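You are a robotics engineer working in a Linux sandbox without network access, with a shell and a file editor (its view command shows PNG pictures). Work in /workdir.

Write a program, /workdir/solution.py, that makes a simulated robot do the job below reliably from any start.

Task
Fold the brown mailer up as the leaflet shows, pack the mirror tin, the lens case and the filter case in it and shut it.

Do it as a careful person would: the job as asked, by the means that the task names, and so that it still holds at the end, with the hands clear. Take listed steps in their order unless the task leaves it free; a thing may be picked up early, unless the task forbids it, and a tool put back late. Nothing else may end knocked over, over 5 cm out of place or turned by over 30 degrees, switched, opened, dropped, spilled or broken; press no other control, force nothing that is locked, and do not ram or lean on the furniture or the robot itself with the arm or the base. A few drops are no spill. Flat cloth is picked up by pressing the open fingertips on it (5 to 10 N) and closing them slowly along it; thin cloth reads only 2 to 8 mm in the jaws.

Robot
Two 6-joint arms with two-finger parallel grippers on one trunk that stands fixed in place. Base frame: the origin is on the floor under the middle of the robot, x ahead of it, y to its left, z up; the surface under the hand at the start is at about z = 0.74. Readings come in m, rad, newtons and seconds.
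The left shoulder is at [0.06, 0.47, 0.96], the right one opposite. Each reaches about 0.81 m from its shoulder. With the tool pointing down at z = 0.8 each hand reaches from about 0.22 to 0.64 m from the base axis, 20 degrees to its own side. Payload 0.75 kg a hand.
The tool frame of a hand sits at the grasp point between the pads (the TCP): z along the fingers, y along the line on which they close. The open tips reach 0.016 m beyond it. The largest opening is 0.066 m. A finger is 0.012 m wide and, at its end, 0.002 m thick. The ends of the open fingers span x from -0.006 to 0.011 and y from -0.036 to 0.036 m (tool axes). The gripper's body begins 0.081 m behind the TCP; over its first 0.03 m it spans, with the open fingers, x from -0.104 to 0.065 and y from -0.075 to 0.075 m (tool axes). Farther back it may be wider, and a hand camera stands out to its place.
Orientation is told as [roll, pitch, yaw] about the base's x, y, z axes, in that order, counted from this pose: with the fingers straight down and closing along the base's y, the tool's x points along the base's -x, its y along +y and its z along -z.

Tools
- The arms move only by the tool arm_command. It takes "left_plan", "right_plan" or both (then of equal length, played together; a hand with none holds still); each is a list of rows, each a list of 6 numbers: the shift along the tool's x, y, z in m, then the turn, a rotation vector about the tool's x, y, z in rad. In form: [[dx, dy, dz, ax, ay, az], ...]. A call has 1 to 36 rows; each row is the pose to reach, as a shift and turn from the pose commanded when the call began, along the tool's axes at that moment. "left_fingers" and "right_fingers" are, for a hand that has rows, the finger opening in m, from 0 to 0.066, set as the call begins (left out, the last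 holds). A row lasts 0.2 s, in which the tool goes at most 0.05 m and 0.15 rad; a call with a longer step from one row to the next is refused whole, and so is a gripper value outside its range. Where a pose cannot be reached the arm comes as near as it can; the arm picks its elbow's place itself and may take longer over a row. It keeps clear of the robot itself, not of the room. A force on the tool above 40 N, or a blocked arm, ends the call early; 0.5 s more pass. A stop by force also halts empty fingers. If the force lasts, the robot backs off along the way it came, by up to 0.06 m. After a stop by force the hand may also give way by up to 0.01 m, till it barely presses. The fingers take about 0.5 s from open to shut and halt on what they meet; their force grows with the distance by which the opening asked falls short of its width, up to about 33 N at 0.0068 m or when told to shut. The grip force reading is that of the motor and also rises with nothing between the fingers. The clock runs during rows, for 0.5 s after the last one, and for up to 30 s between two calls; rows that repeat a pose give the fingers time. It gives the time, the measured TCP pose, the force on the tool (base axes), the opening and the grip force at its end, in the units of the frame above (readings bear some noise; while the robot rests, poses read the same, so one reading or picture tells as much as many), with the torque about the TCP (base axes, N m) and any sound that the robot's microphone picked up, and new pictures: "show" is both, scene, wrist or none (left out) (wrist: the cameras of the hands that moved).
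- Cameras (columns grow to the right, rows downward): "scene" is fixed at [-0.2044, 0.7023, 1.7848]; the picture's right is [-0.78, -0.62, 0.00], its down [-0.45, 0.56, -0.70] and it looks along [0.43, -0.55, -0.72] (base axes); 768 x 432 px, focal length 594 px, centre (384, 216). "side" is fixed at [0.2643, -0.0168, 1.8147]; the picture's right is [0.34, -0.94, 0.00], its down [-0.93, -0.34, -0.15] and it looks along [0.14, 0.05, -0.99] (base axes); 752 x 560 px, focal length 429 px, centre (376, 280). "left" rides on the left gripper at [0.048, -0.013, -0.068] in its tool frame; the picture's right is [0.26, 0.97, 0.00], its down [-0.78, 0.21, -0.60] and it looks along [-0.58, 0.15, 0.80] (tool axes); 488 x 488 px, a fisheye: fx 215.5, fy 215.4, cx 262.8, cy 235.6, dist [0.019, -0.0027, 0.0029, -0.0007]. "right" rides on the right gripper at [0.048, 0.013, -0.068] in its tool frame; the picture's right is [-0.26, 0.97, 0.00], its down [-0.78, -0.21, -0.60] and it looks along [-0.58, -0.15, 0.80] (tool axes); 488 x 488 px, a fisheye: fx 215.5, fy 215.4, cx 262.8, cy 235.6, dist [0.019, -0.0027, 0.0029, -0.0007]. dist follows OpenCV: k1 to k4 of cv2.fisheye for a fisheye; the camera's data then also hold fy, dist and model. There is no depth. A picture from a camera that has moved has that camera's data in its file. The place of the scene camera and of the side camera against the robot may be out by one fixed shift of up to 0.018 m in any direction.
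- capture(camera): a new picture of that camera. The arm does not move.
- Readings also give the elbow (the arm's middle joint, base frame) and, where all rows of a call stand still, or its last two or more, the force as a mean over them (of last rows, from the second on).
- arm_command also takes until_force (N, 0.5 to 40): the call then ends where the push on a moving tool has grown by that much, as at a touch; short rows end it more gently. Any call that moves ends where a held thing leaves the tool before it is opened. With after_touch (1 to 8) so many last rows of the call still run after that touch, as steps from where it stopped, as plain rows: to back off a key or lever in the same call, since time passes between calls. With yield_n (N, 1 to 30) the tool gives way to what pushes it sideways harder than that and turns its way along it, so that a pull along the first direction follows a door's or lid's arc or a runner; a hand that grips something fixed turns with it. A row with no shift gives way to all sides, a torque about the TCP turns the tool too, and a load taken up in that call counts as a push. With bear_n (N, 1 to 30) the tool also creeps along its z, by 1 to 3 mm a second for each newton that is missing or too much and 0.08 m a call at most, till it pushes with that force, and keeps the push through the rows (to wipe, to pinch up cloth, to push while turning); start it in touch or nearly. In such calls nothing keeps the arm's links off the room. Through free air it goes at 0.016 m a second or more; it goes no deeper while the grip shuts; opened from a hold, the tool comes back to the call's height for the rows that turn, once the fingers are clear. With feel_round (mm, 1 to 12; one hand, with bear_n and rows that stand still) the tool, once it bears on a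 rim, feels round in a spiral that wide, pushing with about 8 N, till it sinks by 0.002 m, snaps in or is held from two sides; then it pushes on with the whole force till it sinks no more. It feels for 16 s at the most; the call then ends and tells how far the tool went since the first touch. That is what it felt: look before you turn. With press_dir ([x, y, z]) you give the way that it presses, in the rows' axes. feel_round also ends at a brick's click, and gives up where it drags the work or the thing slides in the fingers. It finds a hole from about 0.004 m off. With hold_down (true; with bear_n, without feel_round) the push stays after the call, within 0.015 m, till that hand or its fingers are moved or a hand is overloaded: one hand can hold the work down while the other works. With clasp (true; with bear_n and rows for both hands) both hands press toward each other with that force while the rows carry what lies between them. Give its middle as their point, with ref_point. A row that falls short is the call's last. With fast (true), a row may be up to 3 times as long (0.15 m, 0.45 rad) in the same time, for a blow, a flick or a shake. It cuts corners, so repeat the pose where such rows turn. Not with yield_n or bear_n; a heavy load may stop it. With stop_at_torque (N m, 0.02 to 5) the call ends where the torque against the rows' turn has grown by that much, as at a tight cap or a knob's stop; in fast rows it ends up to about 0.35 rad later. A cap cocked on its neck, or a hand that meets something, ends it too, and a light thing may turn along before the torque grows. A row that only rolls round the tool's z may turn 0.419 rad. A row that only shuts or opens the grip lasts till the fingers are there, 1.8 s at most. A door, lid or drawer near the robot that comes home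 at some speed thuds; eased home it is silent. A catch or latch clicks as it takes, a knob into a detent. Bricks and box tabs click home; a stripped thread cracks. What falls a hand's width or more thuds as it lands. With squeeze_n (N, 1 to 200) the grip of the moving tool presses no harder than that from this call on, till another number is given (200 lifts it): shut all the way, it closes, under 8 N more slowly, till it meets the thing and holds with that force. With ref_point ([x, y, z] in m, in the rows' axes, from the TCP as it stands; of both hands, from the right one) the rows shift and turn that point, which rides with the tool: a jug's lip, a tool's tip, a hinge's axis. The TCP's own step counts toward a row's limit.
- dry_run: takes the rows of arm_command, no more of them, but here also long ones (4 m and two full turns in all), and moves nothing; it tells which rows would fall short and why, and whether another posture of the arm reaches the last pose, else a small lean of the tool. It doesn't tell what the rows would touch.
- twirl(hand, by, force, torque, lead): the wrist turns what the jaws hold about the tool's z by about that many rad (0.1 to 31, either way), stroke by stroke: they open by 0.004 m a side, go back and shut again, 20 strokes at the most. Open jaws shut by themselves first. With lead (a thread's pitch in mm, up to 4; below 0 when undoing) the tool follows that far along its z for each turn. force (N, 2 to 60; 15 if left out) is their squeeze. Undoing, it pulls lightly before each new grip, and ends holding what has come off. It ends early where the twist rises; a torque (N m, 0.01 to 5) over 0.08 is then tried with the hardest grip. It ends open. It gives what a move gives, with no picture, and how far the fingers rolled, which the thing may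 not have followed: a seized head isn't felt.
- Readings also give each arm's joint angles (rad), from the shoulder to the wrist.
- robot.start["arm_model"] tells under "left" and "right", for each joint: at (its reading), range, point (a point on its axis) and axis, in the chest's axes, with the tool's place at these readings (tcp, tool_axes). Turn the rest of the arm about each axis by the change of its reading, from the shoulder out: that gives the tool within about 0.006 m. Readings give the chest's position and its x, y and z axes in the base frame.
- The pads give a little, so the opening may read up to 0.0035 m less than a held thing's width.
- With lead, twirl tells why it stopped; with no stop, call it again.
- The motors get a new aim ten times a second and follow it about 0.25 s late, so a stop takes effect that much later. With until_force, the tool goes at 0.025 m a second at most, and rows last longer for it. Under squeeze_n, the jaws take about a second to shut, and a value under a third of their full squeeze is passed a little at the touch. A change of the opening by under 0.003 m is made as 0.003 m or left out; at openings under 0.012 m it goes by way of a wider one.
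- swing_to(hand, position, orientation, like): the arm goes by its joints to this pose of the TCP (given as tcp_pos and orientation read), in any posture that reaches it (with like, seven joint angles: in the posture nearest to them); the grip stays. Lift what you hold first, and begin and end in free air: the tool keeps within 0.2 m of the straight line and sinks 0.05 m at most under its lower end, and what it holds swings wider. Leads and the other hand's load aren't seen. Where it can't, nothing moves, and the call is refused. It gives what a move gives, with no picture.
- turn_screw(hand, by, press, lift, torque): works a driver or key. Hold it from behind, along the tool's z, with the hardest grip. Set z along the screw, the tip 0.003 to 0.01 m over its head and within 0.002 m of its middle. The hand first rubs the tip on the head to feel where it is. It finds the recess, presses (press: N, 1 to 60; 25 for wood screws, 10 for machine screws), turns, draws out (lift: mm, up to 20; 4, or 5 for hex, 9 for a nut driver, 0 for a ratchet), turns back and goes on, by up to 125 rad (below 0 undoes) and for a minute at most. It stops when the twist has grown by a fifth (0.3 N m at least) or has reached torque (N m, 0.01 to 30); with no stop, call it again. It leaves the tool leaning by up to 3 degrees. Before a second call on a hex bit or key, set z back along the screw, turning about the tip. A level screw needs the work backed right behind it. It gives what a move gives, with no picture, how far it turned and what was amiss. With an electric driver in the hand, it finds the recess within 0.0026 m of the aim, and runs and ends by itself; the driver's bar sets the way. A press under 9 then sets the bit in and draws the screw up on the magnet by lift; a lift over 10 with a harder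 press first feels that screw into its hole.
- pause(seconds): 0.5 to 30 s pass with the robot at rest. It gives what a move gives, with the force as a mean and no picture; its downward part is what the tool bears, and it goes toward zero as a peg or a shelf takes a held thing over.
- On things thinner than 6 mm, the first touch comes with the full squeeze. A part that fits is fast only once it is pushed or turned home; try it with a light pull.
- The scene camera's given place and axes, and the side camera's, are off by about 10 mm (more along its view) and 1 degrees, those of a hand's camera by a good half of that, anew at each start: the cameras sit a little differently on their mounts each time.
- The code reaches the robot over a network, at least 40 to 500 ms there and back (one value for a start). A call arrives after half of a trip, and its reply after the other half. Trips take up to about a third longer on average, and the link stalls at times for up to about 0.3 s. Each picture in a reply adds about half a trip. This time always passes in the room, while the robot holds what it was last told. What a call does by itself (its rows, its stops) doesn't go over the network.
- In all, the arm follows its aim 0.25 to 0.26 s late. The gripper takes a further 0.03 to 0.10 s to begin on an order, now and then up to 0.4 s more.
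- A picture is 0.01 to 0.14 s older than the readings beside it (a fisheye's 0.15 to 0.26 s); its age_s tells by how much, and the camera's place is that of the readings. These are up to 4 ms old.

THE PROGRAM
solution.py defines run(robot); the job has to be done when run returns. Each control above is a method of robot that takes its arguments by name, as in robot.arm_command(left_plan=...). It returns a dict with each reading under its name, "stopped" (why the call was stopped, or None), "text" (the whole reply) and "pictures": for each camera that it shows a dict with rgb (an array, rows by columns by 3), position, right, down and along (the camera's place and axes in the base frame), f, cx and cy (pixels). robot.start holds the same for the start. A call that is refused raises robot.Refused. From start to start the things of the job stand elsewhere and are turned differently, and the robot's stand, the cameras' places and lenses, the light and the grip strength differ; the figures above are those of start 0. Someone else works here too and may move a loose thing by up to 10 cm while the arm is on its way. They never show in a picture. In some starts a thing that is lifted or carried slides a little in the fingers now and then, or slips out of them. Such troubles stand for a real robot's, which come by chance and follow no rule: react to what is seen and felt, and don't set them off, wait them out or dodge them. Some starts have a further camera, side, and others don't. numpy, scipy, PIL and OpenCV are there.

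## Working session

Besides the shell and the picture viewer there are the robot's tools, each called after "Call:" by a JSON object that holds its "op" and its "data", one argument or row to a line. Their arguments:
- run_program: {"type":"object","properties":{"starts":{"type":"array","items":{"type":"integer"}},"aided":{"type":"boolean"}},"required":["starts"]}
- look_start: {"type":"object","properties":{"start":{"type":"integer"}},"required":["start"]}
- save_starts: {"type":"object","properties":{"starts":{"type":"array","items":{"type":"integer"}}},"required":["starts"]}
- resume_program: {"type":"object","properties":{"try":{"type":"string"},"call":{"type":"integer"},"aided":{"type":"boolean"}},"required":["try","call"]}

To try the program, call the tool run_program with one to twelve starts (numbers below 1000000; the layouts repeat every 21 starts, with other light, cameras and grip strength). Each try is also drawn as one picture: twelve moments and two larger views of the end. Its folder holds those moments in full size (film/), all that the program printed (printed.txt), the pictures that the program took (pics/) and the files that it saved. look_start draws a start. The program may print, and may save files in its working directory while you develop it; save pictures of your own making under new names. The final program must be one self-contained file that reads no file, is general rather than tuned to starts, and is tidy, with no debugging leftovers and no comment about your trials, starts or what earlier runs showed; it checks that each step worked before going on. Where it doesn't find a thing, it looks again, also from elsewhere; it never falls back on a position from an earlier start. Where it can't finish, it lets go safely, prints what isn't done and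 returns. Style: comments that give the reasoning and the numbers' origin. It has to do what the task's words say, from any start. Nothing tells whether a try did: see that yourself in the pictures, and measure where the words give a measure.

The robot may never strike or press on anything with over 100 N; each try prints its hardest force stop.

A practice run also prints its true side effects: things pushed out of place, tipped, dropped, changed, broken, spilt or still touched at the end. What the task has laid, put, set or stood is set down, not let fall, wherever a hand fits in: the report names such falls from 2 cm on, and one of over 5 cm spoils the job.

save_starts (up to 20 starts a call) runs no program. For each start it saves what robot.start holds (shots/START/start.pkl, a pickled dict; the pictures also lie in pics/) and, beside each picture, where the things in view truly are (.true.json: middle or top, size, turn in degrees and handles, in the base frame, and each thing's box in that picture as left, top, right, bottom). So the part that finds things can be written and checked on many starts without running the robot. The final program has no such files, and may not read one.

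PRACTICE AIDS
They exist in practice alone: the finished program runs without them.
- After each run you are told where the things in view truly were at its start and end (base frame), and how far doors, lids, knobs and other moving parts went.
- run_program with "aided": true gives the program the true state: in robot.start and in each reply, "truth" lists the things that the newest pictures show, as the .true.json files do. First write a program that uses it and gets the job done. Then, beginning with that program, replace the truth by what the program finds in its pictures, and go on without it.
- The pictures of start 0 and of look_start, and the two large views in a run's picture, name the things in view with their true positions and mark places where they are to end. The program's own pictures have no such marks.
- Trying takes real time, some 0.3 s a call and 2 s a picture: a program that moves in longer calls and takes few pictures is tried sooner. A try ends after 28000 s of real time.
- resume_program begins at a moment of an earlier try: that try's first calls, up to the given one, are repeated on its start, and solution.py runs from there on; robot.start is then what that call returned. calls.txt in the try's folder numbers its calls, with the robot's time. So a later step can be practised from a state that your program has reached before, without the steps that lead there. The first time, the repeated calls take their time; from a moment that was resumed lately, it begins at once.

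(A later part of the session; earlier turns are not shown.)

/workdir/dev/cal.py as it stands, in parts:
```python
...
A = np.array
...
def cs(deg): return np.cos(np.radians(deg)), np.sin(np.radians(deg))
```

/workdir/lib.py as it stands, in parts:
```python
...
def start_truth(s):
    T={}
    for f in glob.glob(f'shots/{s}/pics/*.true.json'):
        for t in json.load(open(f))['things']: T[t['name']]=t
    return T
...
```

```bash
cd /workdir; ls dev; wc -l dev/*; cat dev/sk0.py dev/sk1.py
```

```text
base.py
cal.py
cam.py
ctl.py
e.py
e1.py
e10.py
e11.py
e2.py
e3.py
e4.py
e5.py
e6.py
e7.py
e8.py
e9.py
e_shut.py
f1.py
flat.py
frame.py
model.py
sk0.py
sk1.py
sk2.py
   96 dev/base.py
   76 dev/cal.py
   24 dev/cam.py
  116 dev/ctl.py
   12 dev/e.py
   20 dev/e1.py
   19 dev/e10.py
    4 dev/e11.py
   19 dev/e2.py
    5 dev/e3.py
   19 dev/e4.py
   10 dev/e5.py
   18 dev/e6.py
   12 dev/e7.py
   17 dev/e8.py
   13 dev/e9.py
   18 dev/e_shut.py
    7 dev/f1.py
   51 dev/flat.py
   21 dev/frame.py
   43 dev/model.py
   49 dev/sk0.py
   86 dev/sk1.py
   35 dev/sk2.py
  790 total
FRONT = A([0, 0, -np.pi / 2])
def wrap(a): return (a + np.pi) % (2 * np.pi) - np.pi
def feasible(h, poses, m=.08):
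    Q = [ik(h, *P[:2]) for P in poses]
    return all(q is not None and q[4] > .28 and q[2] > .35 and np.all(q > QLO + m) and np.all(q < QHI - m) for q in Q)
def world(h, p, R, push=(0, 0, 0)):
    """tip at p (m, base frame), R as aim() gives it for that side"""
    F = Side([p[0], p[1], FRONT[2]], h); return F([0, 0, (p[2] - .74) * 1000], R, 0, push)
def park(b, hands=HANDS, **k):
    b.mv(**{h: Side([.3, 0, FRONT[2]], h)([300, 0, 190], aim(-10, 80, 60)) for h in hands}, joint=True, step=.045, turn=.14, free=True, **k)
def carry(b, h, item, to, yaw=None):
    """item: x, y, direction across it"""
    for el in (90, 80, 70, 60):
        best = None
        for k in range(-4, 5):
            a = item[2] + k * item[3]; y = A([np.cos(a), np.sin(a), 0]); x = A([-y[1], y[0], 0]); x = x * np.sign(x @ (A([*item[:2], 0]) - SH[h]))
            R = axes(x * cs(el)[0] - [0, 0, cs(el)[1]], y); P = lambda c, z, R=R: (A([c[0], c[1], .74 + z]) - R @ [.0036, 0, .016] + R[:, 2] * .004, R)
            turn = Rz(np.arctan2(*(A(to[:2]) - SH[h][:2])[::-1]) - np.arctan2(*(A(item[:2]) - SH[h][:2])[::-1]))
            S = [P(item, .09), P(item, .008), P(to, .09, turn @ R), P(to, .009, turn @ R)]
            if feasible(h, S):
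                cost = abs(ik(h, *S[0])[5])
                if best is None or cost < best[0]: best = cost, S
        if best: break
    S = best[1]
    b.mv(**{h: S[0], h + '_fingers': .066}, joint=True, step=.045, turn=.14, free=True); b.mv(**{h: S[1]})
    b.mv(**{h: S[1], h + '_fingers': 0.}, hold=4); print('grip', b.last[h + '_grip_width'])
    b.mv(**{h: [S[0], S[2], S[3]]}, step=.03); b.mv(**{h: S[3], h + '_fingers': .066}, hold=2); b.mv(**{h: S[2]}, step=.04)
def stroke(b, c0, c1, turn, r=.09):
    """drag the card's point c0 to c1 and turn it about that point"""
    U = np.linspace(0, 1, 7); W = {}; up = {}
    for h in HANDS:
        pts = [np.r_[c0 + (c1 - c0) * u + r * A(cs(-90 * SG[h] + np.degrees(turn) * (u - .5))), .743] for u in U]
        for el, az in [(e, a) for e in (75, 65, 55, 45) for a in (0, 15, -15, -60)]:
            R = aim(az, el, 0); lift = A([0, 0, .0049 * cs(el)[0]])
            W[h] = [world(h, p + lift, R, (0, 0, -7)) for p in pts]; up[h] = [world(h, p + [0, 0, z], R) for p in (pts[0], pts[-1]) for z in (.06, .012)]
            if feasible(h, W[h] + up[h]): break
        else: raise ValueError('no pose')
    b.mv(**{h: up[h][0] for h in HANDS}, left_fingers=0., right_fingers=0., joint=True, step=.045, turn=.14, free=True)
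    b.mv(**{h: [up[h][1], W[h][0][:2], W[h][0], W[h][0]] + W[h][1:] + [W[h][-1], W[h][-1][:2], up[h][2]] for h in HANDS}, step=.015)
def pivot(box): return box[:2] + .035 * A([-np.sin(box[2]), np.cos(box[2])])
def slide(b, x0, see):
    goal = A([x0, 0, FRONT[2]])
    for i in range(8):
        box = see(); d = pivot(goal) - pivot(box); turn = wrap(goal[2] - box[2]); print('box', np.round(box[:2] * 1e3), np.round(np.degrees(box[2])))
        if np.linalg.norm(d) < .008 and abs(turn) < .04: return
        if np.linalg.norm(d) > .03: turn = 0
        stroke(b, pivot(box), pivot(goal), turn / np.ceil(abs(turn) / 1.2 + 1e-6))
def see_true(b):
    b.call('capture', camera='side'); b.call('pause', seconds=.5); return true_box(b)
TRAVEL = dict(joint=True, step=.045, turn=.14, free=True)
UP = A([0, 0, 1.])
def wall_pt(sg, x, th, r, d=4.):
    c, s = cs(th); return [x, sg * (51.5 + r * c + d * s), 1.5 + r * s - d * c]
def nick(F, hinge, out, r, top, E, f=8., off=-33, z=0):
    """pad against the free edge of a flat flap, then along its arc"""
    o = A([*out, 0.]); H = A([*hinge, z])
    W = [F(H + o * (r + 8), E, off, -2.5 * UP)] * 2 + [F(H + o * r, E, off, -2.5 * UP - 3 * o)] + [F(H + o * r, E, off, -2.5 * UP - f * o)] * 2 + [F(H + o * r, E, off, -f * o)]
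    for t in np.linspace(0, top, int(top / 5) + 1)[1:]:
        c, s = cs(t); W.append(F(H + o * (r * c + 1.5 * s) + UP * r * s, E, off, -f * (o * c + UP * s)))
    return W
def press(b, G, at, H, f=18., off=0.):
    b.mv(**{G.h: [G([*at, 16], H, off), G([*at, 5], H, off), G([*at, 5], H, off, -f * UP)]}, step=.015)
def shot(b, *cams):
    for c in cams: b.call('capture', camera=c)
def at(b): print('AT', N0 + len(b.log))
LIFT = A([(0, 94, 29, 0), (7, 92, 28, 6), (14, 86, 24, 11), (22, 78, 18, 18), (35, 72, 10, 28), (70, 72, 6, 56), (90, 72, 0, 75), (110, 72, -8, 85), (130, 72, -14, 92), (145, 72, -20, 95), (155, 72, -24, 95)])
def lift_pose(F, t, f=2.):
    x, el, k = (np.interp(t, LIFT[:, 0], LIFT[:, i]) for i in (1, 2, 3)); c, s = cs(t)
    return F(wall_pt(1, x, t, 115, 0), Rx(np.radians(k)) @ aim(0, el, 90), -33, [0, -f * s, f * c])
def shift(b, box, goal):
    H = aim(0, 55, 0); S = lambda u, z, f=0: {h: Side(box + (goal - box) * u, h)([125, 0, z], H, 0, -f * UP) for h in HANDS}
    b.mv(**S(0, 70), left_fingers=0., right_fingers=0., **TRAVEL)
    W = [S(0, 16), S(0, 5), S(0, 5, 7), S(0, 5, 7), S(.5, 5, 7), S(1, 5, 7), S(1, 5, 7), S(1, 5), S(1, 70)]
    b.mv(**{h: [w[h] for w in W] for h in HANDS}, step=.012)
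def lever(b, F, hinge, out, r, R, top, f=20., squeeze=15):
    """R: upright hand; one tip stands inside the crease, the other takes the flap's edge"""
    h = F.h; o = A([*out, 0.]); k = np.sign(o @ R[:, 1]); H = A([*hinge, 0.]); a = min(8., (66 - r) / 2); E = lambda t: rv(np.cross(UP, o) * np.radians(t)) @ R
    P = lambda z, t, f=0: F(H - o * a + UP * z, E(t), -33 * k, -f * UP)
    b.mv(**{h: P(100, 2), h + '_fingers': .066}, **TRAVEL); b.mv(**{h: P(25, 2)}, step=.03); b.mv(**{h: P(9, 2)}, hold=1); tell(b, F, 'over', -33 * k)
    b.mv(**{h: [P(3, 2.2), P(3, 2.2, f)]}, hold=1, step=.005); tell(b, F, 'land', -33 * k)
    b.mv(**{h: P(3, 2.2, f), h + '_fingers': r / 1000 - .004}, hold=5, squeeze_n=squeeze); w = b.last[h + '_grip_width'] * 500; tell(b, F, 'shut%.0f' % b.last[h + '_finger_force'], -w * k)
    b.mv(**{h: F(H - o * (a - 33 + w) + 3 * UP, E(-top), -w * k, -f * UP)}, turn=.06, hold=3); tell(b, F, 'lever%.0f' % b.last[h + '_finger_force'], -w * k)
    b.mv(**{h: F(H - o * (a - 33 + w) + 3 * UP, E(-top / 3), -w * k, -f / 2 * UP)}, turn=.1)
    b.mv(**{h: [P(3, -top / 3), P(3, -top / 3), P(60, -top / 3)], h + '_fingers': .066}, squeeze_n=200); tell(b, F, 'up', -33 * k)
def front_pose(F, t, f=3., out=0.):
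    c, s = cs(t); E = Rx(np.radians(np.interp(t, (30, 80, 100, 170), (15, 12, 12, 25)))) @ aim(0, 78, 0); under = np.interp(t, (12, 45), (10, 8))
    p = A([-30, -51.5 - (57.7 * c + 1.5 * s) - out + under * .22, 57.7 * s - under]) if t <= 85 else A(wall_pt(-1, -30, t, 48, 1.5)) + [0, 0, 1.3]
    return F(p, E, 33 if t < 100 else 12, f * np.interp(t, (12, 40), (0, 1)) * A([0, s, c]) + f * np.interp(t, (45, 80), (1.7, 0)) * A([0, c, -s]))
def ear_pose(F, sg, wall, a, w, rho=33., f=0.):
    """the inner finger of a hand from the side on the ear's outer face; a=None: both fingers about wall and ear"""
    M = Rx(np.radians(sg * (wall - 90))); z, R = (36, aim(0, 26, 0)) if sg > 0 else (22, aim(3, 48, 0)); o = A([0, sg * 51.5, 1.5])
    if a is None: return F(o + M @ [63, -sg * 1.5, z], M @ R)
    c, s = cs(a); gap = np.interp(a, (-30, 25, 60, 130, 170), (14, 5, 2, 1.5, 1.5)) + (sg < 0) * np.interp(a, (0, 40, 90, 150), (1, 4, 1, 0))
    return F(o + M @ [90 + rho * c + gap * s, sg * (-rho * s + gap * c), z], M @ R, sg * w / 2, f * A([-s, -sg * c, 0]))
def ear(b, F, sg, wall, a0=0):
    h = F.h; w = 54; P = lambda a, f=0, **k: ear_pose(F, sg, wall, a, w, f=f, **k); S = P(a0 - 12)
    out = lambda P, d, z=0: (P[0] - P[1][:, 2] * d + UP * z, P[1])
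    b.mv(**{h: out(S, .06, .03), h + '_fingers': w / 1000}, **TRAVEL); b.mv(**{h: S})
    for T in ((10, 30, 50, 70, 90), (110, 130, 150)): b.mv(**{h: [P(a, 1.5) for a in T]}, step=.01); tell(b, F, 'ear', sg * w / 2)
    C = P(None); b.mv(**{h: C, h + '_fingers': .002}, step=.007, hold=8, squeeze_n=15); tell(b, F, 'pinch')
    b.mv(**{h: [C, C, P(130), P(110), P(90), out(P(80), .06)], h + '_fingers': w / 1000}, step=.012, squeeze_n=200); tell(b, F, 'free')
def side_pose(F, t, top, inner, r, el, w, f=0., down=0.):
    """the inner finger's tip on the inner wall, r from its crease"""
    d = lambda a: A(cs(a)); a = t + top + inner
    p = A([93.4, 1.5]) + 57.9 * d(t) + 7.1 * d(t + top) + r * d(a) + np.interp(a, (13, 75, 130, 170), (7, 3.7, 3.7, 1.5)) * d(a - 90)
    n = d(a + 90)
    return F([p[0], -12, p[1]], Rx(np.radians(np.interp(t + top, (0, 60, 80, 95), (0, 12, 12, 25)))) @ aim(0, el, 90), w / 2, f * A([n[0], 0, n[1]]) - down * UP)
HOLD = aim(0, 60, 0)
def hold_front(b, G, wall=88, f=12, x=50):
    g = G.h; P = lambda z, f=0, y=-51.5: G([x + (z - 42) * .3, y, z], HOLD, 0, -f * UP); y = wall_pt(-1, 0, wall, 42, 0)[1]
    b.mv(**{g: [G([170, -80, 110], HOLD), P(76, 0, -80)], g + '_fingers': .03}, **TRAVEL); b.mv(**{g: [P(70, 0, y), P(42, 0, y)]}); b.mv(**{g: P(42), g + '_fingers': 0.}, hold=4, squeeze_n=200); b.mv(**{g: P(42, f)}, hold=1); tell(b, G, 'hold')
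def leave_front(b, G, x=50):
    g = G.h; P = lambda z, y=0: G([x + (z - 42) * .3, -51.5 + y, z], HOLD)
    b.mv(**{g: P(42)}, hold=1); b.mv(**{g: P(42), g + '_fingers': .03}, hold=2); b.mv(**{g: [P(72), P(75, -30), G([170, -75, 110], HOLD)]}, step=.03)
def heard(b): return any('click' in l[2].get('text', '') for l in b.log[-2:])
def side_up(b, F, G):
    h = F.h; P = lambda *a, **k: side_pose(F, *a, **k); S = F([221, -15, 3.5], aim(0, 50, 90))
    b.mv(**{h: (S[0] + .07 * UP, S[1]), h + '_fingers': 0.}, **TRAVEL); b.mv(**{h: S}, step=.02)
    b.mv(**{h: [F([209, -15, 3.5], aim(0, 50, 90)), F([204, -15, 14], aim(0, 50, 90), 0, [-2, 0, 1]), P(0, 7, 38, 45, 50, 0, 2)]}, step=.006)
    b.mv(**{h: [P(t, 7, i, 45, el, 0, 2) for t, i, el in ((8, 36, 50), (16, 32, 50), (26, 28, 50), (36, 26, 50), (47, 25, 55), (58, 25, 62), (70, 25, 72), (82, 25, 76), (92, 25, 78))]}, step=.012); tell(b, F, 'lift')
    b.mv(**{h: [P(t, 3, 15, 45, el, 0) for t, el in ((75, 68), (55, 52), (30, 42))]}, step=.025); b.mv(**{h: P(30, 3, 15, 17, 40, 40), h + '_fingers': .040})
    b.mv(**{h: [P(t, 5, 20, 17, el, 40, 1.5) for t, el in ((45, 43), (60, 53), (75, 68), (91, 80))]}, step=.008); tell(b, F, 'stand', 20)
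    b.mv(**{h: [P(91, top, inner, 18, el, 40, 2, 2) for top, inner, el in ((35, 28, 85), (60, 34, 88), (85, 42, 90))]}, step=.005); tell(b, F, 'top', 20); at(b)
    R = Rx(np.radians(23)) @ aim(0, 90, 90)
    for z, w in ((36, 36), (24, 34), (13, 32)): b.mv(**{h: F([83 + (36 - z) / 23, -8, z], R), h + '_fingers': w / 1000}, step=.005)
    tell(b, F, 'wipe'); b.mv(**{h: F([90, -8, 12], R), h + '_fingers': 0.}, step=.002, hold=5, squeeze_n=14); tell(b, F, 'low'); at(b)
    leave_front(b, G)
    def roll(a, f=6):
        M = Ry(-np.radians(a)); return F(A([93., -8, 53]) + M @ A([-3, 0, -4]), M @ R, 0, -f * UP)
    b.mv(**{h: F([87, -8, 13], R), h + '_fingers': .02}, hold=2, squeeze_n=200); b.mv(**{h: F([88, -8, 49], R)}, step=.008, hold=1)
    b.mv(**{h: roll(0, 0), h + '_fingers': 0.}, hold=8, squeeze_n=17); tell(b, F, 'high')
    for a in (8, 14, 20, 26, 32):
        b.mv(**{h: roll(a)}, turn=.04, hold=1); tell(b, F, 'roll%d' % a)
        if heard(b): print('click'); break
    b.mv(**{h: roll(a, 0), h + '_fingers': .034}, hold=3, squeeze_n=200); b.mv(**{h: [roll(10, 0), F([90, -25, 95], R), F([170, -25, 110], R)]}); tell(b, F, 'off')
```

```bash
cd /workdir; cat dev/sk2.py; cat dev/frame.py; cat dev/model.py | head -80; cat chk.py; cat u2.py
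```

```text
def lid_pt(x, phi, s, d=0.):
    """s along the lid from its hinge, d off its inner face"""
    c, n = cs(phi); return A([x, 51.5 - s * n - d * c, 59.2 + s * c - d * n])
def flap_pt(x, phi, tau, r, d=0.):
    c, n = cs(phi + tau); return lid_pt(x, phi, 99.9) + A([0, -r * n - d * c, r * c - d * n])
CORNER = aim(3, 42, 0)
def hold_corner(b, G, f=20):
    g = G.h; P = lambda z, f=0, x=0: G([87 + x, -12, z], CORNER, 0, -f * UP)
    b.mv(**{g: P(100, 0, 50), g + '_fingers': 0.}, **TRAVEL); b.mv(**{g: [P(73), P(65), P(65, f)]}, step=.012, hold=1); tell(b, G, 'hold')
def leave_corner(b, G):
    b.mv(**{G.h: [G([87, -12, 65], CORNER), G([91, -12, 80], CORNER), G([170, -36, 110], CORNER)]})
def tuck_pose(F, phi, tau, x=62): return F(flap_pt(x, phi, tau, 35), Rx(np.radians(phi + tau)) @ aim(0, 12, 180))
def tuck(b, F, phi=0, top=106):
    h = F.h; P = lambda *a: tuck_pose(F, phi, *a)
    b.mv(**{h: P(0, 160), h + '_fingers': .04}, **TRAVEL); b.mv(**{h: P(0)}); b.mv(**{h: P(0), h + '_fingers': 0.}, hold=4, squeeze_n=200); tell(b, F, 'grip')
    for T in (range(10, 61, 10), np.linspace(70, top, 4)): b.mv(**{h: [P(t) for t in T]}); tell(b, F, 'fold')
    b.mv(**{h: [P(t) for t in (90, 75, 62, 52)]}); b.mv(**{h: P(52), h + '_fingers': .024}, hold=2); b.mv(**{h: P(52, 150)}); tell(b, F, 'tuck')
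def wing_pose(F, phi, a, w, rho=33., f=0.):
    c, s = cs(a); gap = np.interp(a, (-30, 25, 60, 130, 170), (14, 5, 2, 1.5, 1.5))
    return F(lid_pt(82.2 + rho * c + gap * s, phi, 48, rho * s - gap * c), Rx(np.radians(phi)) @ aim(0, 15, 0), w / 2, f * A([-s, -c, 0]))
def wing(b, F, phi=0, top=155):
    h = F.h; w = 54; P = lambda a, f=0: wing_pose(F, phi, a, w, f=f); S = P(-20)
    out = lambda P, d, z=0: (P[0] - P[1][:, 2] * d + UP * z, P[1])
    b.mv(**{h: out(S, .05), h + '_fingers': w / 1000}, **TRAVEL); b.mv(**{h: S})
    for T in ((10, 30, 50), (70, 90, 110), (130, top)): b.mv(**{h: [P(a, 2) for a in T]}, step=.01); tell(b, F, 'wing', w / 2)
    C = F(lid_pt(55, phi, 48, 1.5), Rx(np.radians(phi)) @ aim(0, 15, 0)); b.mv(**{h: C, h + '_fingers': .002}, step=.007, hold=12, squeeze_n=15); tell(b, F, 'pinch')
    b.mv(**{h: [C, C, P(130), P(110), P(90), out(P(80), .06)], h + '_fingers': w / 1000}, step=.012, squeeze_n=200); tell(b, F, 'free')
LEAN = aim(0, 66, 0)
def shut_pose(F, phi, tau, w, f=0., drag=0., r=32., gap=3.):
    """the front finger's tip on the flap"""
    c, n = cs(phi + tau); tilt = np.interp(phi + tau, (130, 182), (0, 22))
    return F(flap_pt(-20, phi, tau, r, -gap), Rx(np.radians(tilt)) @ LEAN, w / 2, f * A([0, -c, -n]) + drag * A([0, -n, c]))
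def lid_pose(F, phi, w, f=0., s=62.):
    """the rear finger's tip on the lid"""
    return F(lid_pt(-20, phi, s, -3), Rx(np.radians(np.interp(phi, (66, 80), (22, 0)))) @ LEAN, -w / 2, -f * UP)
OTHER = {'left': 'right', 'right': 'left'}
def aim(az, el, roll=0.):
    """tool axes: the wrist lies toward az (deg), el over the table; roll 0 has the fisheye beneath"""
    (ca, sa), (ce, se) = cs(az), cs(el)
    z = -A([ce * ca, ce * sa, se]); x = A([se * ca, se * sa, -ce])
    return np.column_stack([x, np.cross(z, x), z]) @ Rz(np.radians(roll))
class Side:
    """the box frame as one hand sees it: mm, x toward its own side, y toward the lid, z over the table"""
    def __init__(s, box, h):
        s.h = h; s.c = A([box[0], box[1], .74]); s.m = SG[h]; s.B = Rz(box[2]) @ np.diag([s.m, 1, 1])
    def __call__(s, p, R, off=0., push=(0, 0, 0)):
        """off: the fingertip meant lies so far along the tool's y"""
        return s.c + s.B @ (A(p, float) - R @ [3.6, off, 16]) / 1000, s.B @ R @ np.diag([1, s.m, 1]), s.B @ A(push, float)
    def where(s, pose, off=0.):
        return s.B.T @ ((pose[0] - s.c) * 1000 + pose[1] @ [3.6, off * s.m, 16])
def true_box(b):
    m = truth(b.last)['brown mailer']; return A([m['centre'][0], m['centre'][1], np.radians(m['yaw'])])
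def tell(b, F, tag, off=0.):
    h = F.h; m = truth(b.last).get('brown mailer')
    print(tag, h[0], np.round(F.where(b.true(h), off)).astype(int), 'lag', np.round(F.B.T @ b.err(h)[0]).astype(int), 'F', np.round(F.B.T @ b.last[h + '_wrist_force']).astype(int), 'w%.0f' % (b.last[h + '_grip_width'] * 1e3), angles(b.last),
          (np.round(F.B.T @ (m['centre'] - F.c) * 1e3).astype(int).tolist(), m['yaw'], m['tilt']) if m else '', b.last.get('sound', ''))
def mirror(poly): return [(-x, y) for x, y in poly][::-1]
def sym(half): return half + mirror(half)
EAR = [(90, 54.5), (135, 54.5), (136.8, 57), (136.8, 91.3), (111, 104.5), (90, 109.2)]
# name: parent, a point on the crease, the direction across it, outline
PANELS = {
    'base': (None, None, None, sym([(93.4, -51.5), (93.4, 51.5)])),
    'front': ('base', (0, -51.5), (0, -1), sym([(.01, -100), (5, -101.5), (8.3, -105), (9.5, -109.2), (90, -109.2), (90, -51.5)])),
    'back': ('base', (0, 51.5), (0, 1), sym([(90, 51.5), (90, 109.2)])),
    'lid': ('back', (0, 109.2), (0, 1), sym([(82.2, 109.2), (82.2, 209.1)])),
    'tuck': ('lid', (0, 209.1), (0, 1), sym([(77, 209.1), (77, 240), (74.4, 249.7), (67.5, 256.6), (58, 259.7)]))}
for _n, _s in (('R', 1), ('L', -1)):
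    _f = (lambda p: p) if _s > 0 else mirror
    PANELS.update({
        'fear' + _n: ('front', (90 * _s, -80), (_s, 0), _f([(x, -y) for x, y in EAR][::-1])),
        'bear' + _n: ('back', (90 * _s, 80), (_s, 0), _f(EAR)),
        'wing' + _n: ('lid', (82.2 * _s, 160), (_s, 0), _f([(82.2, 110.5), (95, 114), (110, 126), (123.3, 142.5), (130.2, 160), (130.6, 170), (130, 184.3), (82.2, 201.8)])),
        'outer' + _n: ('base', (93.4 * _s, 0), (_s, 0), _f([(93.4, -52.4), (151.3, -52.4), (151.3, 52.4), (93.4, 52.4)])),
        'top' + _n: ('outer' + _n, (151.3 * _s, 0), (_s, 0), _f([(151.3, -48.4), (158.4, -48.4), (158.4, 48.4), (151.3, 48.4)])),
        'inner' + _n: ('top' + _n, (158.4 * _s, 0), (_s, 0), _f([(158.4, -48.4), (213, -45.2), (213, 45.2), (158.4, 48.4)]))})
def placed(ang):
    """panel -> (R, t): flat point (x, y, 0 = mid-plane; mm) to the box frame (z over the table)"""
    T = {}
    for n, (par, at, out, _) in PANELS.items():
        if par is None: T[n] = (np.eye(3), A([0, 0, 1.5])); continue
        R = rv(A([out[1], -out[0], 0.]) * np.radians(ang.get(n, 0))); a = A([*at, 0.]); Rp, tp = T[par]
        T[n] = (Rp @ R, Rp @ (a - R @ a) + tp)
    return T
def on(ang, n, x, y, z=0):
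    R, t = placed(ang)[n]; return R @ A([x, y, z], float) + t
def hexa(c, n=(5, 5, 5)):
    """surface points of a hexahedron given by two rectangles (x0,x1,y0,y1,z)"""
    U = np.stack(np.meshgrid(*[np.linspace(0, 1, k) for k in n], indexing='ij'), -1).reshape(-1, 3); U = U[((U == 0) | (U == 1)).any(1)]
    r = A(c[0]) * (1 - U[:, 2:]) + A(c[1]) * U[:, 2:]
    return np.c_[r[:, 0] + (r[:, 1] - r[:, 0]) * U[:, 0], r[:, 2] + (r[:, 3] - r[:, 2]) * U[:, 1], r[:, 4]]
def hand_parts(h, w):
    g = w * 500; s = 1 if h == 'right' else -1; P = {}
    f = np.vstack([hexa(((-1.2, 8.5, g, g + 2.2, 16), (-17.2, 18, g + 4.3, g + 21.4, -30)), (4, 3, 12)), hexa(((-17.2, 18, g + 4.3, g + 21.4, -30), (-27, 30, g + 7, g + 33, -60)), (5, 4, 5)), hexa(((-27, 30, g + 7, g + 33, -60), (-22, 22, g + 5, g + 36, -81)), (5, 4, 3))])
    P['f+'] = f; P['f-'] = f * [1, -1, 1]
    P['rail'] = hexa(((-32, 28, -75, 75, -81), (-32, 28, -75, 75, -113)), (7, 15, 4))
    P['body'] = hexa(((-30, 30, -35, 35, -113), (-30, 30, -35, 35, -215)), (5, 5, 9))
    P['d405'] = np.vstack([hexa(((-104, -62, -22, 22, -100), (-98, -56, -22, 22, -138)), (6, 6, 5)), hexa(((-62, -30, -14, 14, -115), (-62, -30, -14, 14, -140)), (4, 3, 3))])
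    P['fish'] = hexa(((36, 65, 13 * s - 14, 13 * s + 14, -62), (36, 65, 13 * s - 14, 13 * s + 14, -92)), (5, 5, 5))
    return P
for f in ('base','cam','flat','cal','ctl','model','frame'): exec(open(f'dev/{f}.py').read())
def slab(P, poly):
    H = cv2.convexHull(A(poly, np.float32))[:, 0].astype(float); E = np.roll(H, -1, 0) - H; N = np.c_[E[:, 1], -E[:, 0]]; N /= np.linalg.norm(N, axis=1)[:, None] + 1e-9
    N *= np.sign(((H - H.mean(0)) * N).sum(1))[:, None]
    d = (P[:, :2] @ N.T - (H * N).sum(1)).max(1); e = abs(P[:, 2]) - 1.5
    return np.where((d > 0) & (e > 0), np.hypot(d, e), np.maximum(d, e))
_hexa = hexa
def hexa(c, n=(5,5,5)): return _hexa(c, tuple(2 * k for k in n))
def cloud(h, pose, w): return {k: pose[0] * 1000 + v @ pose[1].T for k, v in hand_parts(h, w / 1000).items()}
def chk(box, h, pose, w, ang, tag='', other=None, lim=8):
    B = Rz(box[2]); c = A([box[0], box[1], .74]) * 1000; T = placed(ang); out = []; C = cloud(h, pose, w)
    for k, W in C.items():
        P = (W - c) @ B
        if P[:, 2].min() < lim: out.append('%s/table %.0f' % (k, P[:, 2].min()))
        d = np.maximum(180 - W[:, 0], 0) * 0 + np.maximum(W[:, 0] - 180, W[:, 2] - 830)
        if d.min() < lim: out.append('%s/stand %.0f' % (k, d.min()))
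        for n, (R, t) in T.items():
            d = slab((P - t) @ R, PANELS[n][3]); i = d.argmin()
            if d[i] < lim and P[i, 2] > 6: out.append('%s/%s %.0f@%.0f' % (k, n, d[i], 16 - ((W[i] - pose[0] * 1000) @ pose[1])[2]))
    if other:
        from scipy.spatial import cKDTree
        O = cloud(OTHER[h], *other); d = cKDTree(np.vstack(list(O.values()))).query(np.vstack(list(C.values())))[0].min(); out.append('hands %.0f' % d)
    q = ik(h, *pose[:2])
    print(tag, 'UNREACH' if q is None else np.round(q, 1), ', '.join(out))
exec(open('lib.py').read())
for s in range(20):
    t0=time.time(); V=start_views(s); T=start_truth(s); m=T['brown mailer']
    M={v.arm.hand:fit_mount([v]) for v in V}
    for v in V: v.arm.mount=M[v.arm.hand][0]; v.locate()
    b=find_blank(V); out=''
    if b:
        out='%4.0f %4.0f %3.0f'%(b['x']-m['centre'][0]*1e3,b['y']-m['centre'][1]*1e3,wrap(b['yaw']-m['yaw']))
        S=[]
        for v in V:
            _,(P,),share=fit_mailer([v],b,{},(20,4),(30,20,12,6,3,3)); out+=' %.2f'%share
            B=rot_z(b['yaw']); c=A([b['x'],b['y'],TABLE]); B2=rot_z(m['yaw']); v.pose=(A([*m['centre'][:2],.74])*1e3+B2@B.T@(P[0]-c),B2@B.T@P[1])
    for n in THINGS:
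        r=find_thing(n,V); t=T[n]
        out+=' | '+('none' if r is None else '%3.0f %3.0f %3.0f'%(r[0]-t['centre'][0]*1e3,r[1]-t['centre'][1]*1e3,(r[2]-t['yaw']+45)%90-45))+' %.2f'%find_thing.score
    print(s,out,np.round(M['right'][0][:3]),np.round(M['left'][0][:3]),'%.1fs'%(time.time()-t0))
```

```bash
cd /workdir; grep -n "def truth\|def angles" -A8 dev/base.py | head -40; cat > u4.py <<'E'
exec(open('lib.py').read())
T=start_truth(9)
for n,t in T.items(): print(n,{k:v for k,v in t.items() if k in('centre','now','yaw','size')} if 'mailer ' not in n else t.get('now'))
for s in range(20):
    T=start_truth(s); m=T['brown mailer']; c=A(m['centre'][:2])*1e3; p=c+35*A(cs(m['yaw']+90))
    print(s,p.round(),round(m['yaw']),*[(n[:4],*(A(t['centre'][:2])*1e3).round().astype(int).tolist()) for n,t in T.items() if n in THINGS or 'leaf' in n])
E
python3 u4.py
```

```text
63:def truth(r): return {t['name'].replace('brown mailer ', ''): t for t in r.get('truth', [])} if not isinstance(r.get('truth'), dict) else {t['name'].replace('brown mailer ', ''): t for t in r['truth']['things']}
64-# ---- kinematics
65-SH = {'left': np.array([.06, .47, .96]), 'right': np.array([.06, -.47, .96])}
66-SG = {'left': -1.0, 'right': 1.0}
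67-L1, A1, L2, L3 = 0.30585, 0.1958, 0.3, 0.2
68-def Rx(a): c, s = np.cos(a), np.sin(a); return np.array([[1, 0, 0], [0, c, -s], [0, s, c]])
69-def Ry(a): c, s = np.cos(a), np.sin(a); return np.array([[c, 0, s], [0, 1, 0], [-s, 0, c]])
70-def Rz(a): c, s = np.cos(a), np.sin(a); return np.array([[c, -s, 0], [s, c, 0], [0, 0, 1]])
71-RT = np.array([[0, 0, 1.], [0, 1, 0], [-1, 0, 0]])
brown mailer {'centre': [0.367, 0.065, 0.741], 'size': [0.186, 0.103, 0.003], 'yaw': -97.0}
mirror tin {'centre': [0.365, 0.356, 0.748], 'size': [0.05, 0.05, 0.016], 'yaw': 42.0}
brown mailer inside None
lens case {'centre': [0.554, 0.258, 0.748], 'size': [0.046, 0.046, 0.016], 'yaw': -77.0}
filter case {'centre': [0.257, -0.204, 0.748], 'size': [0.058, 0.04, 0.016], 'yaw': 59.0}
brown mailer right wall top -0.0
brown mailer right outer wall -0.0
brown mailer right inner wall -0.0
brown mailer right front ear -0.0
brown mailer right back ear 0.0
brown mailer right lid wing 0.0
brown mailer front wall 0.0
brown mailer back wall -0.0
brown mailer left inner wall -0.0
brown mailer left wall top -0.0
brown mailer lid -0.0
0 [447. -48.] 115 ('mirr', 416, 387) ('lens', 579, 350) ('filt', 321, -344)
1 [353.  84.] -130 ('mirr', 317, 327) ('lens', 363, 402) ('filt', 468, -187)
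2 [432.   4.] -135 ('mirr', 465, 251) ('lens', 392, 385) ('filt', 410, -237)
3 [449. 197.] 110 ('mirr', 280, 343) ('lens', 316, 469) ('filt', 332, -181)
4 [410. -24.] -32 ('mirr', 255, 248) ('lens', 355, 378) ('filt', 333, -304)
5 [424. 105.] -126 ('mirr', 315, 360) ('lens', 395, 385) ('filt', 401, -162)
6 [344.  38.] -112 ('mirr', 268, 269) ('lens', 328, 388) ('filt', 384, -217)
7 [443. -54.] -141 ('mirr', 344, 378) ('lens', 269, 122) ('filt', 405, -331)
8 [349.   8.] 72 ('mirr', 336, 495) ('lens', 593, 300) ('filt', 523, -168)
9 [402.  61.] -97 ('mirr', 365, 356) ('lens', 554, 258) ('filt', 257, -204)
10 [410.   2.] -46 ('mirr', 328, 214) ('lens', 337, 366) ('filt', 500, -262)
11 [275.  57.] -104 ('mirr', 336, 460) ('lens', 431, 274) ('filt', 382, -246)
12 [443.  48.] 49 ('mirr', 349, 326) ('lens', 531, 273) ('filt', 402, -314)
13 [361.  12.] 80 ('mirr', 311, 278) ('lens', 576, 226) ('filt', 296, -397)
14 [379. -22.] 146 ('mirr', 523, 163) ('lens', 298, 235) ('filt', 369, -279)
15 [391.  95.] 158 ('mirr', 568, 445) ('lens', 353, 510) ('filt', 455, -242)
16 [433.  64.] 72 ('mirr', 550, 388) ('lens', 322, 313) ('filt', 329, -153)
17 [356.  62.] 101 ('mirr', 271, 334) ('lens', 358, 347) ('filt', 373, -294)
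18 [421. -56.] -171 ('mirr', 364, 377) ('lens', 493, 304) ('filt', 317, -319)
19 [429.  -5.] 107 ('mirr', 295, 203) ('lens', 244, 320) ('filt', 329, -279)
```

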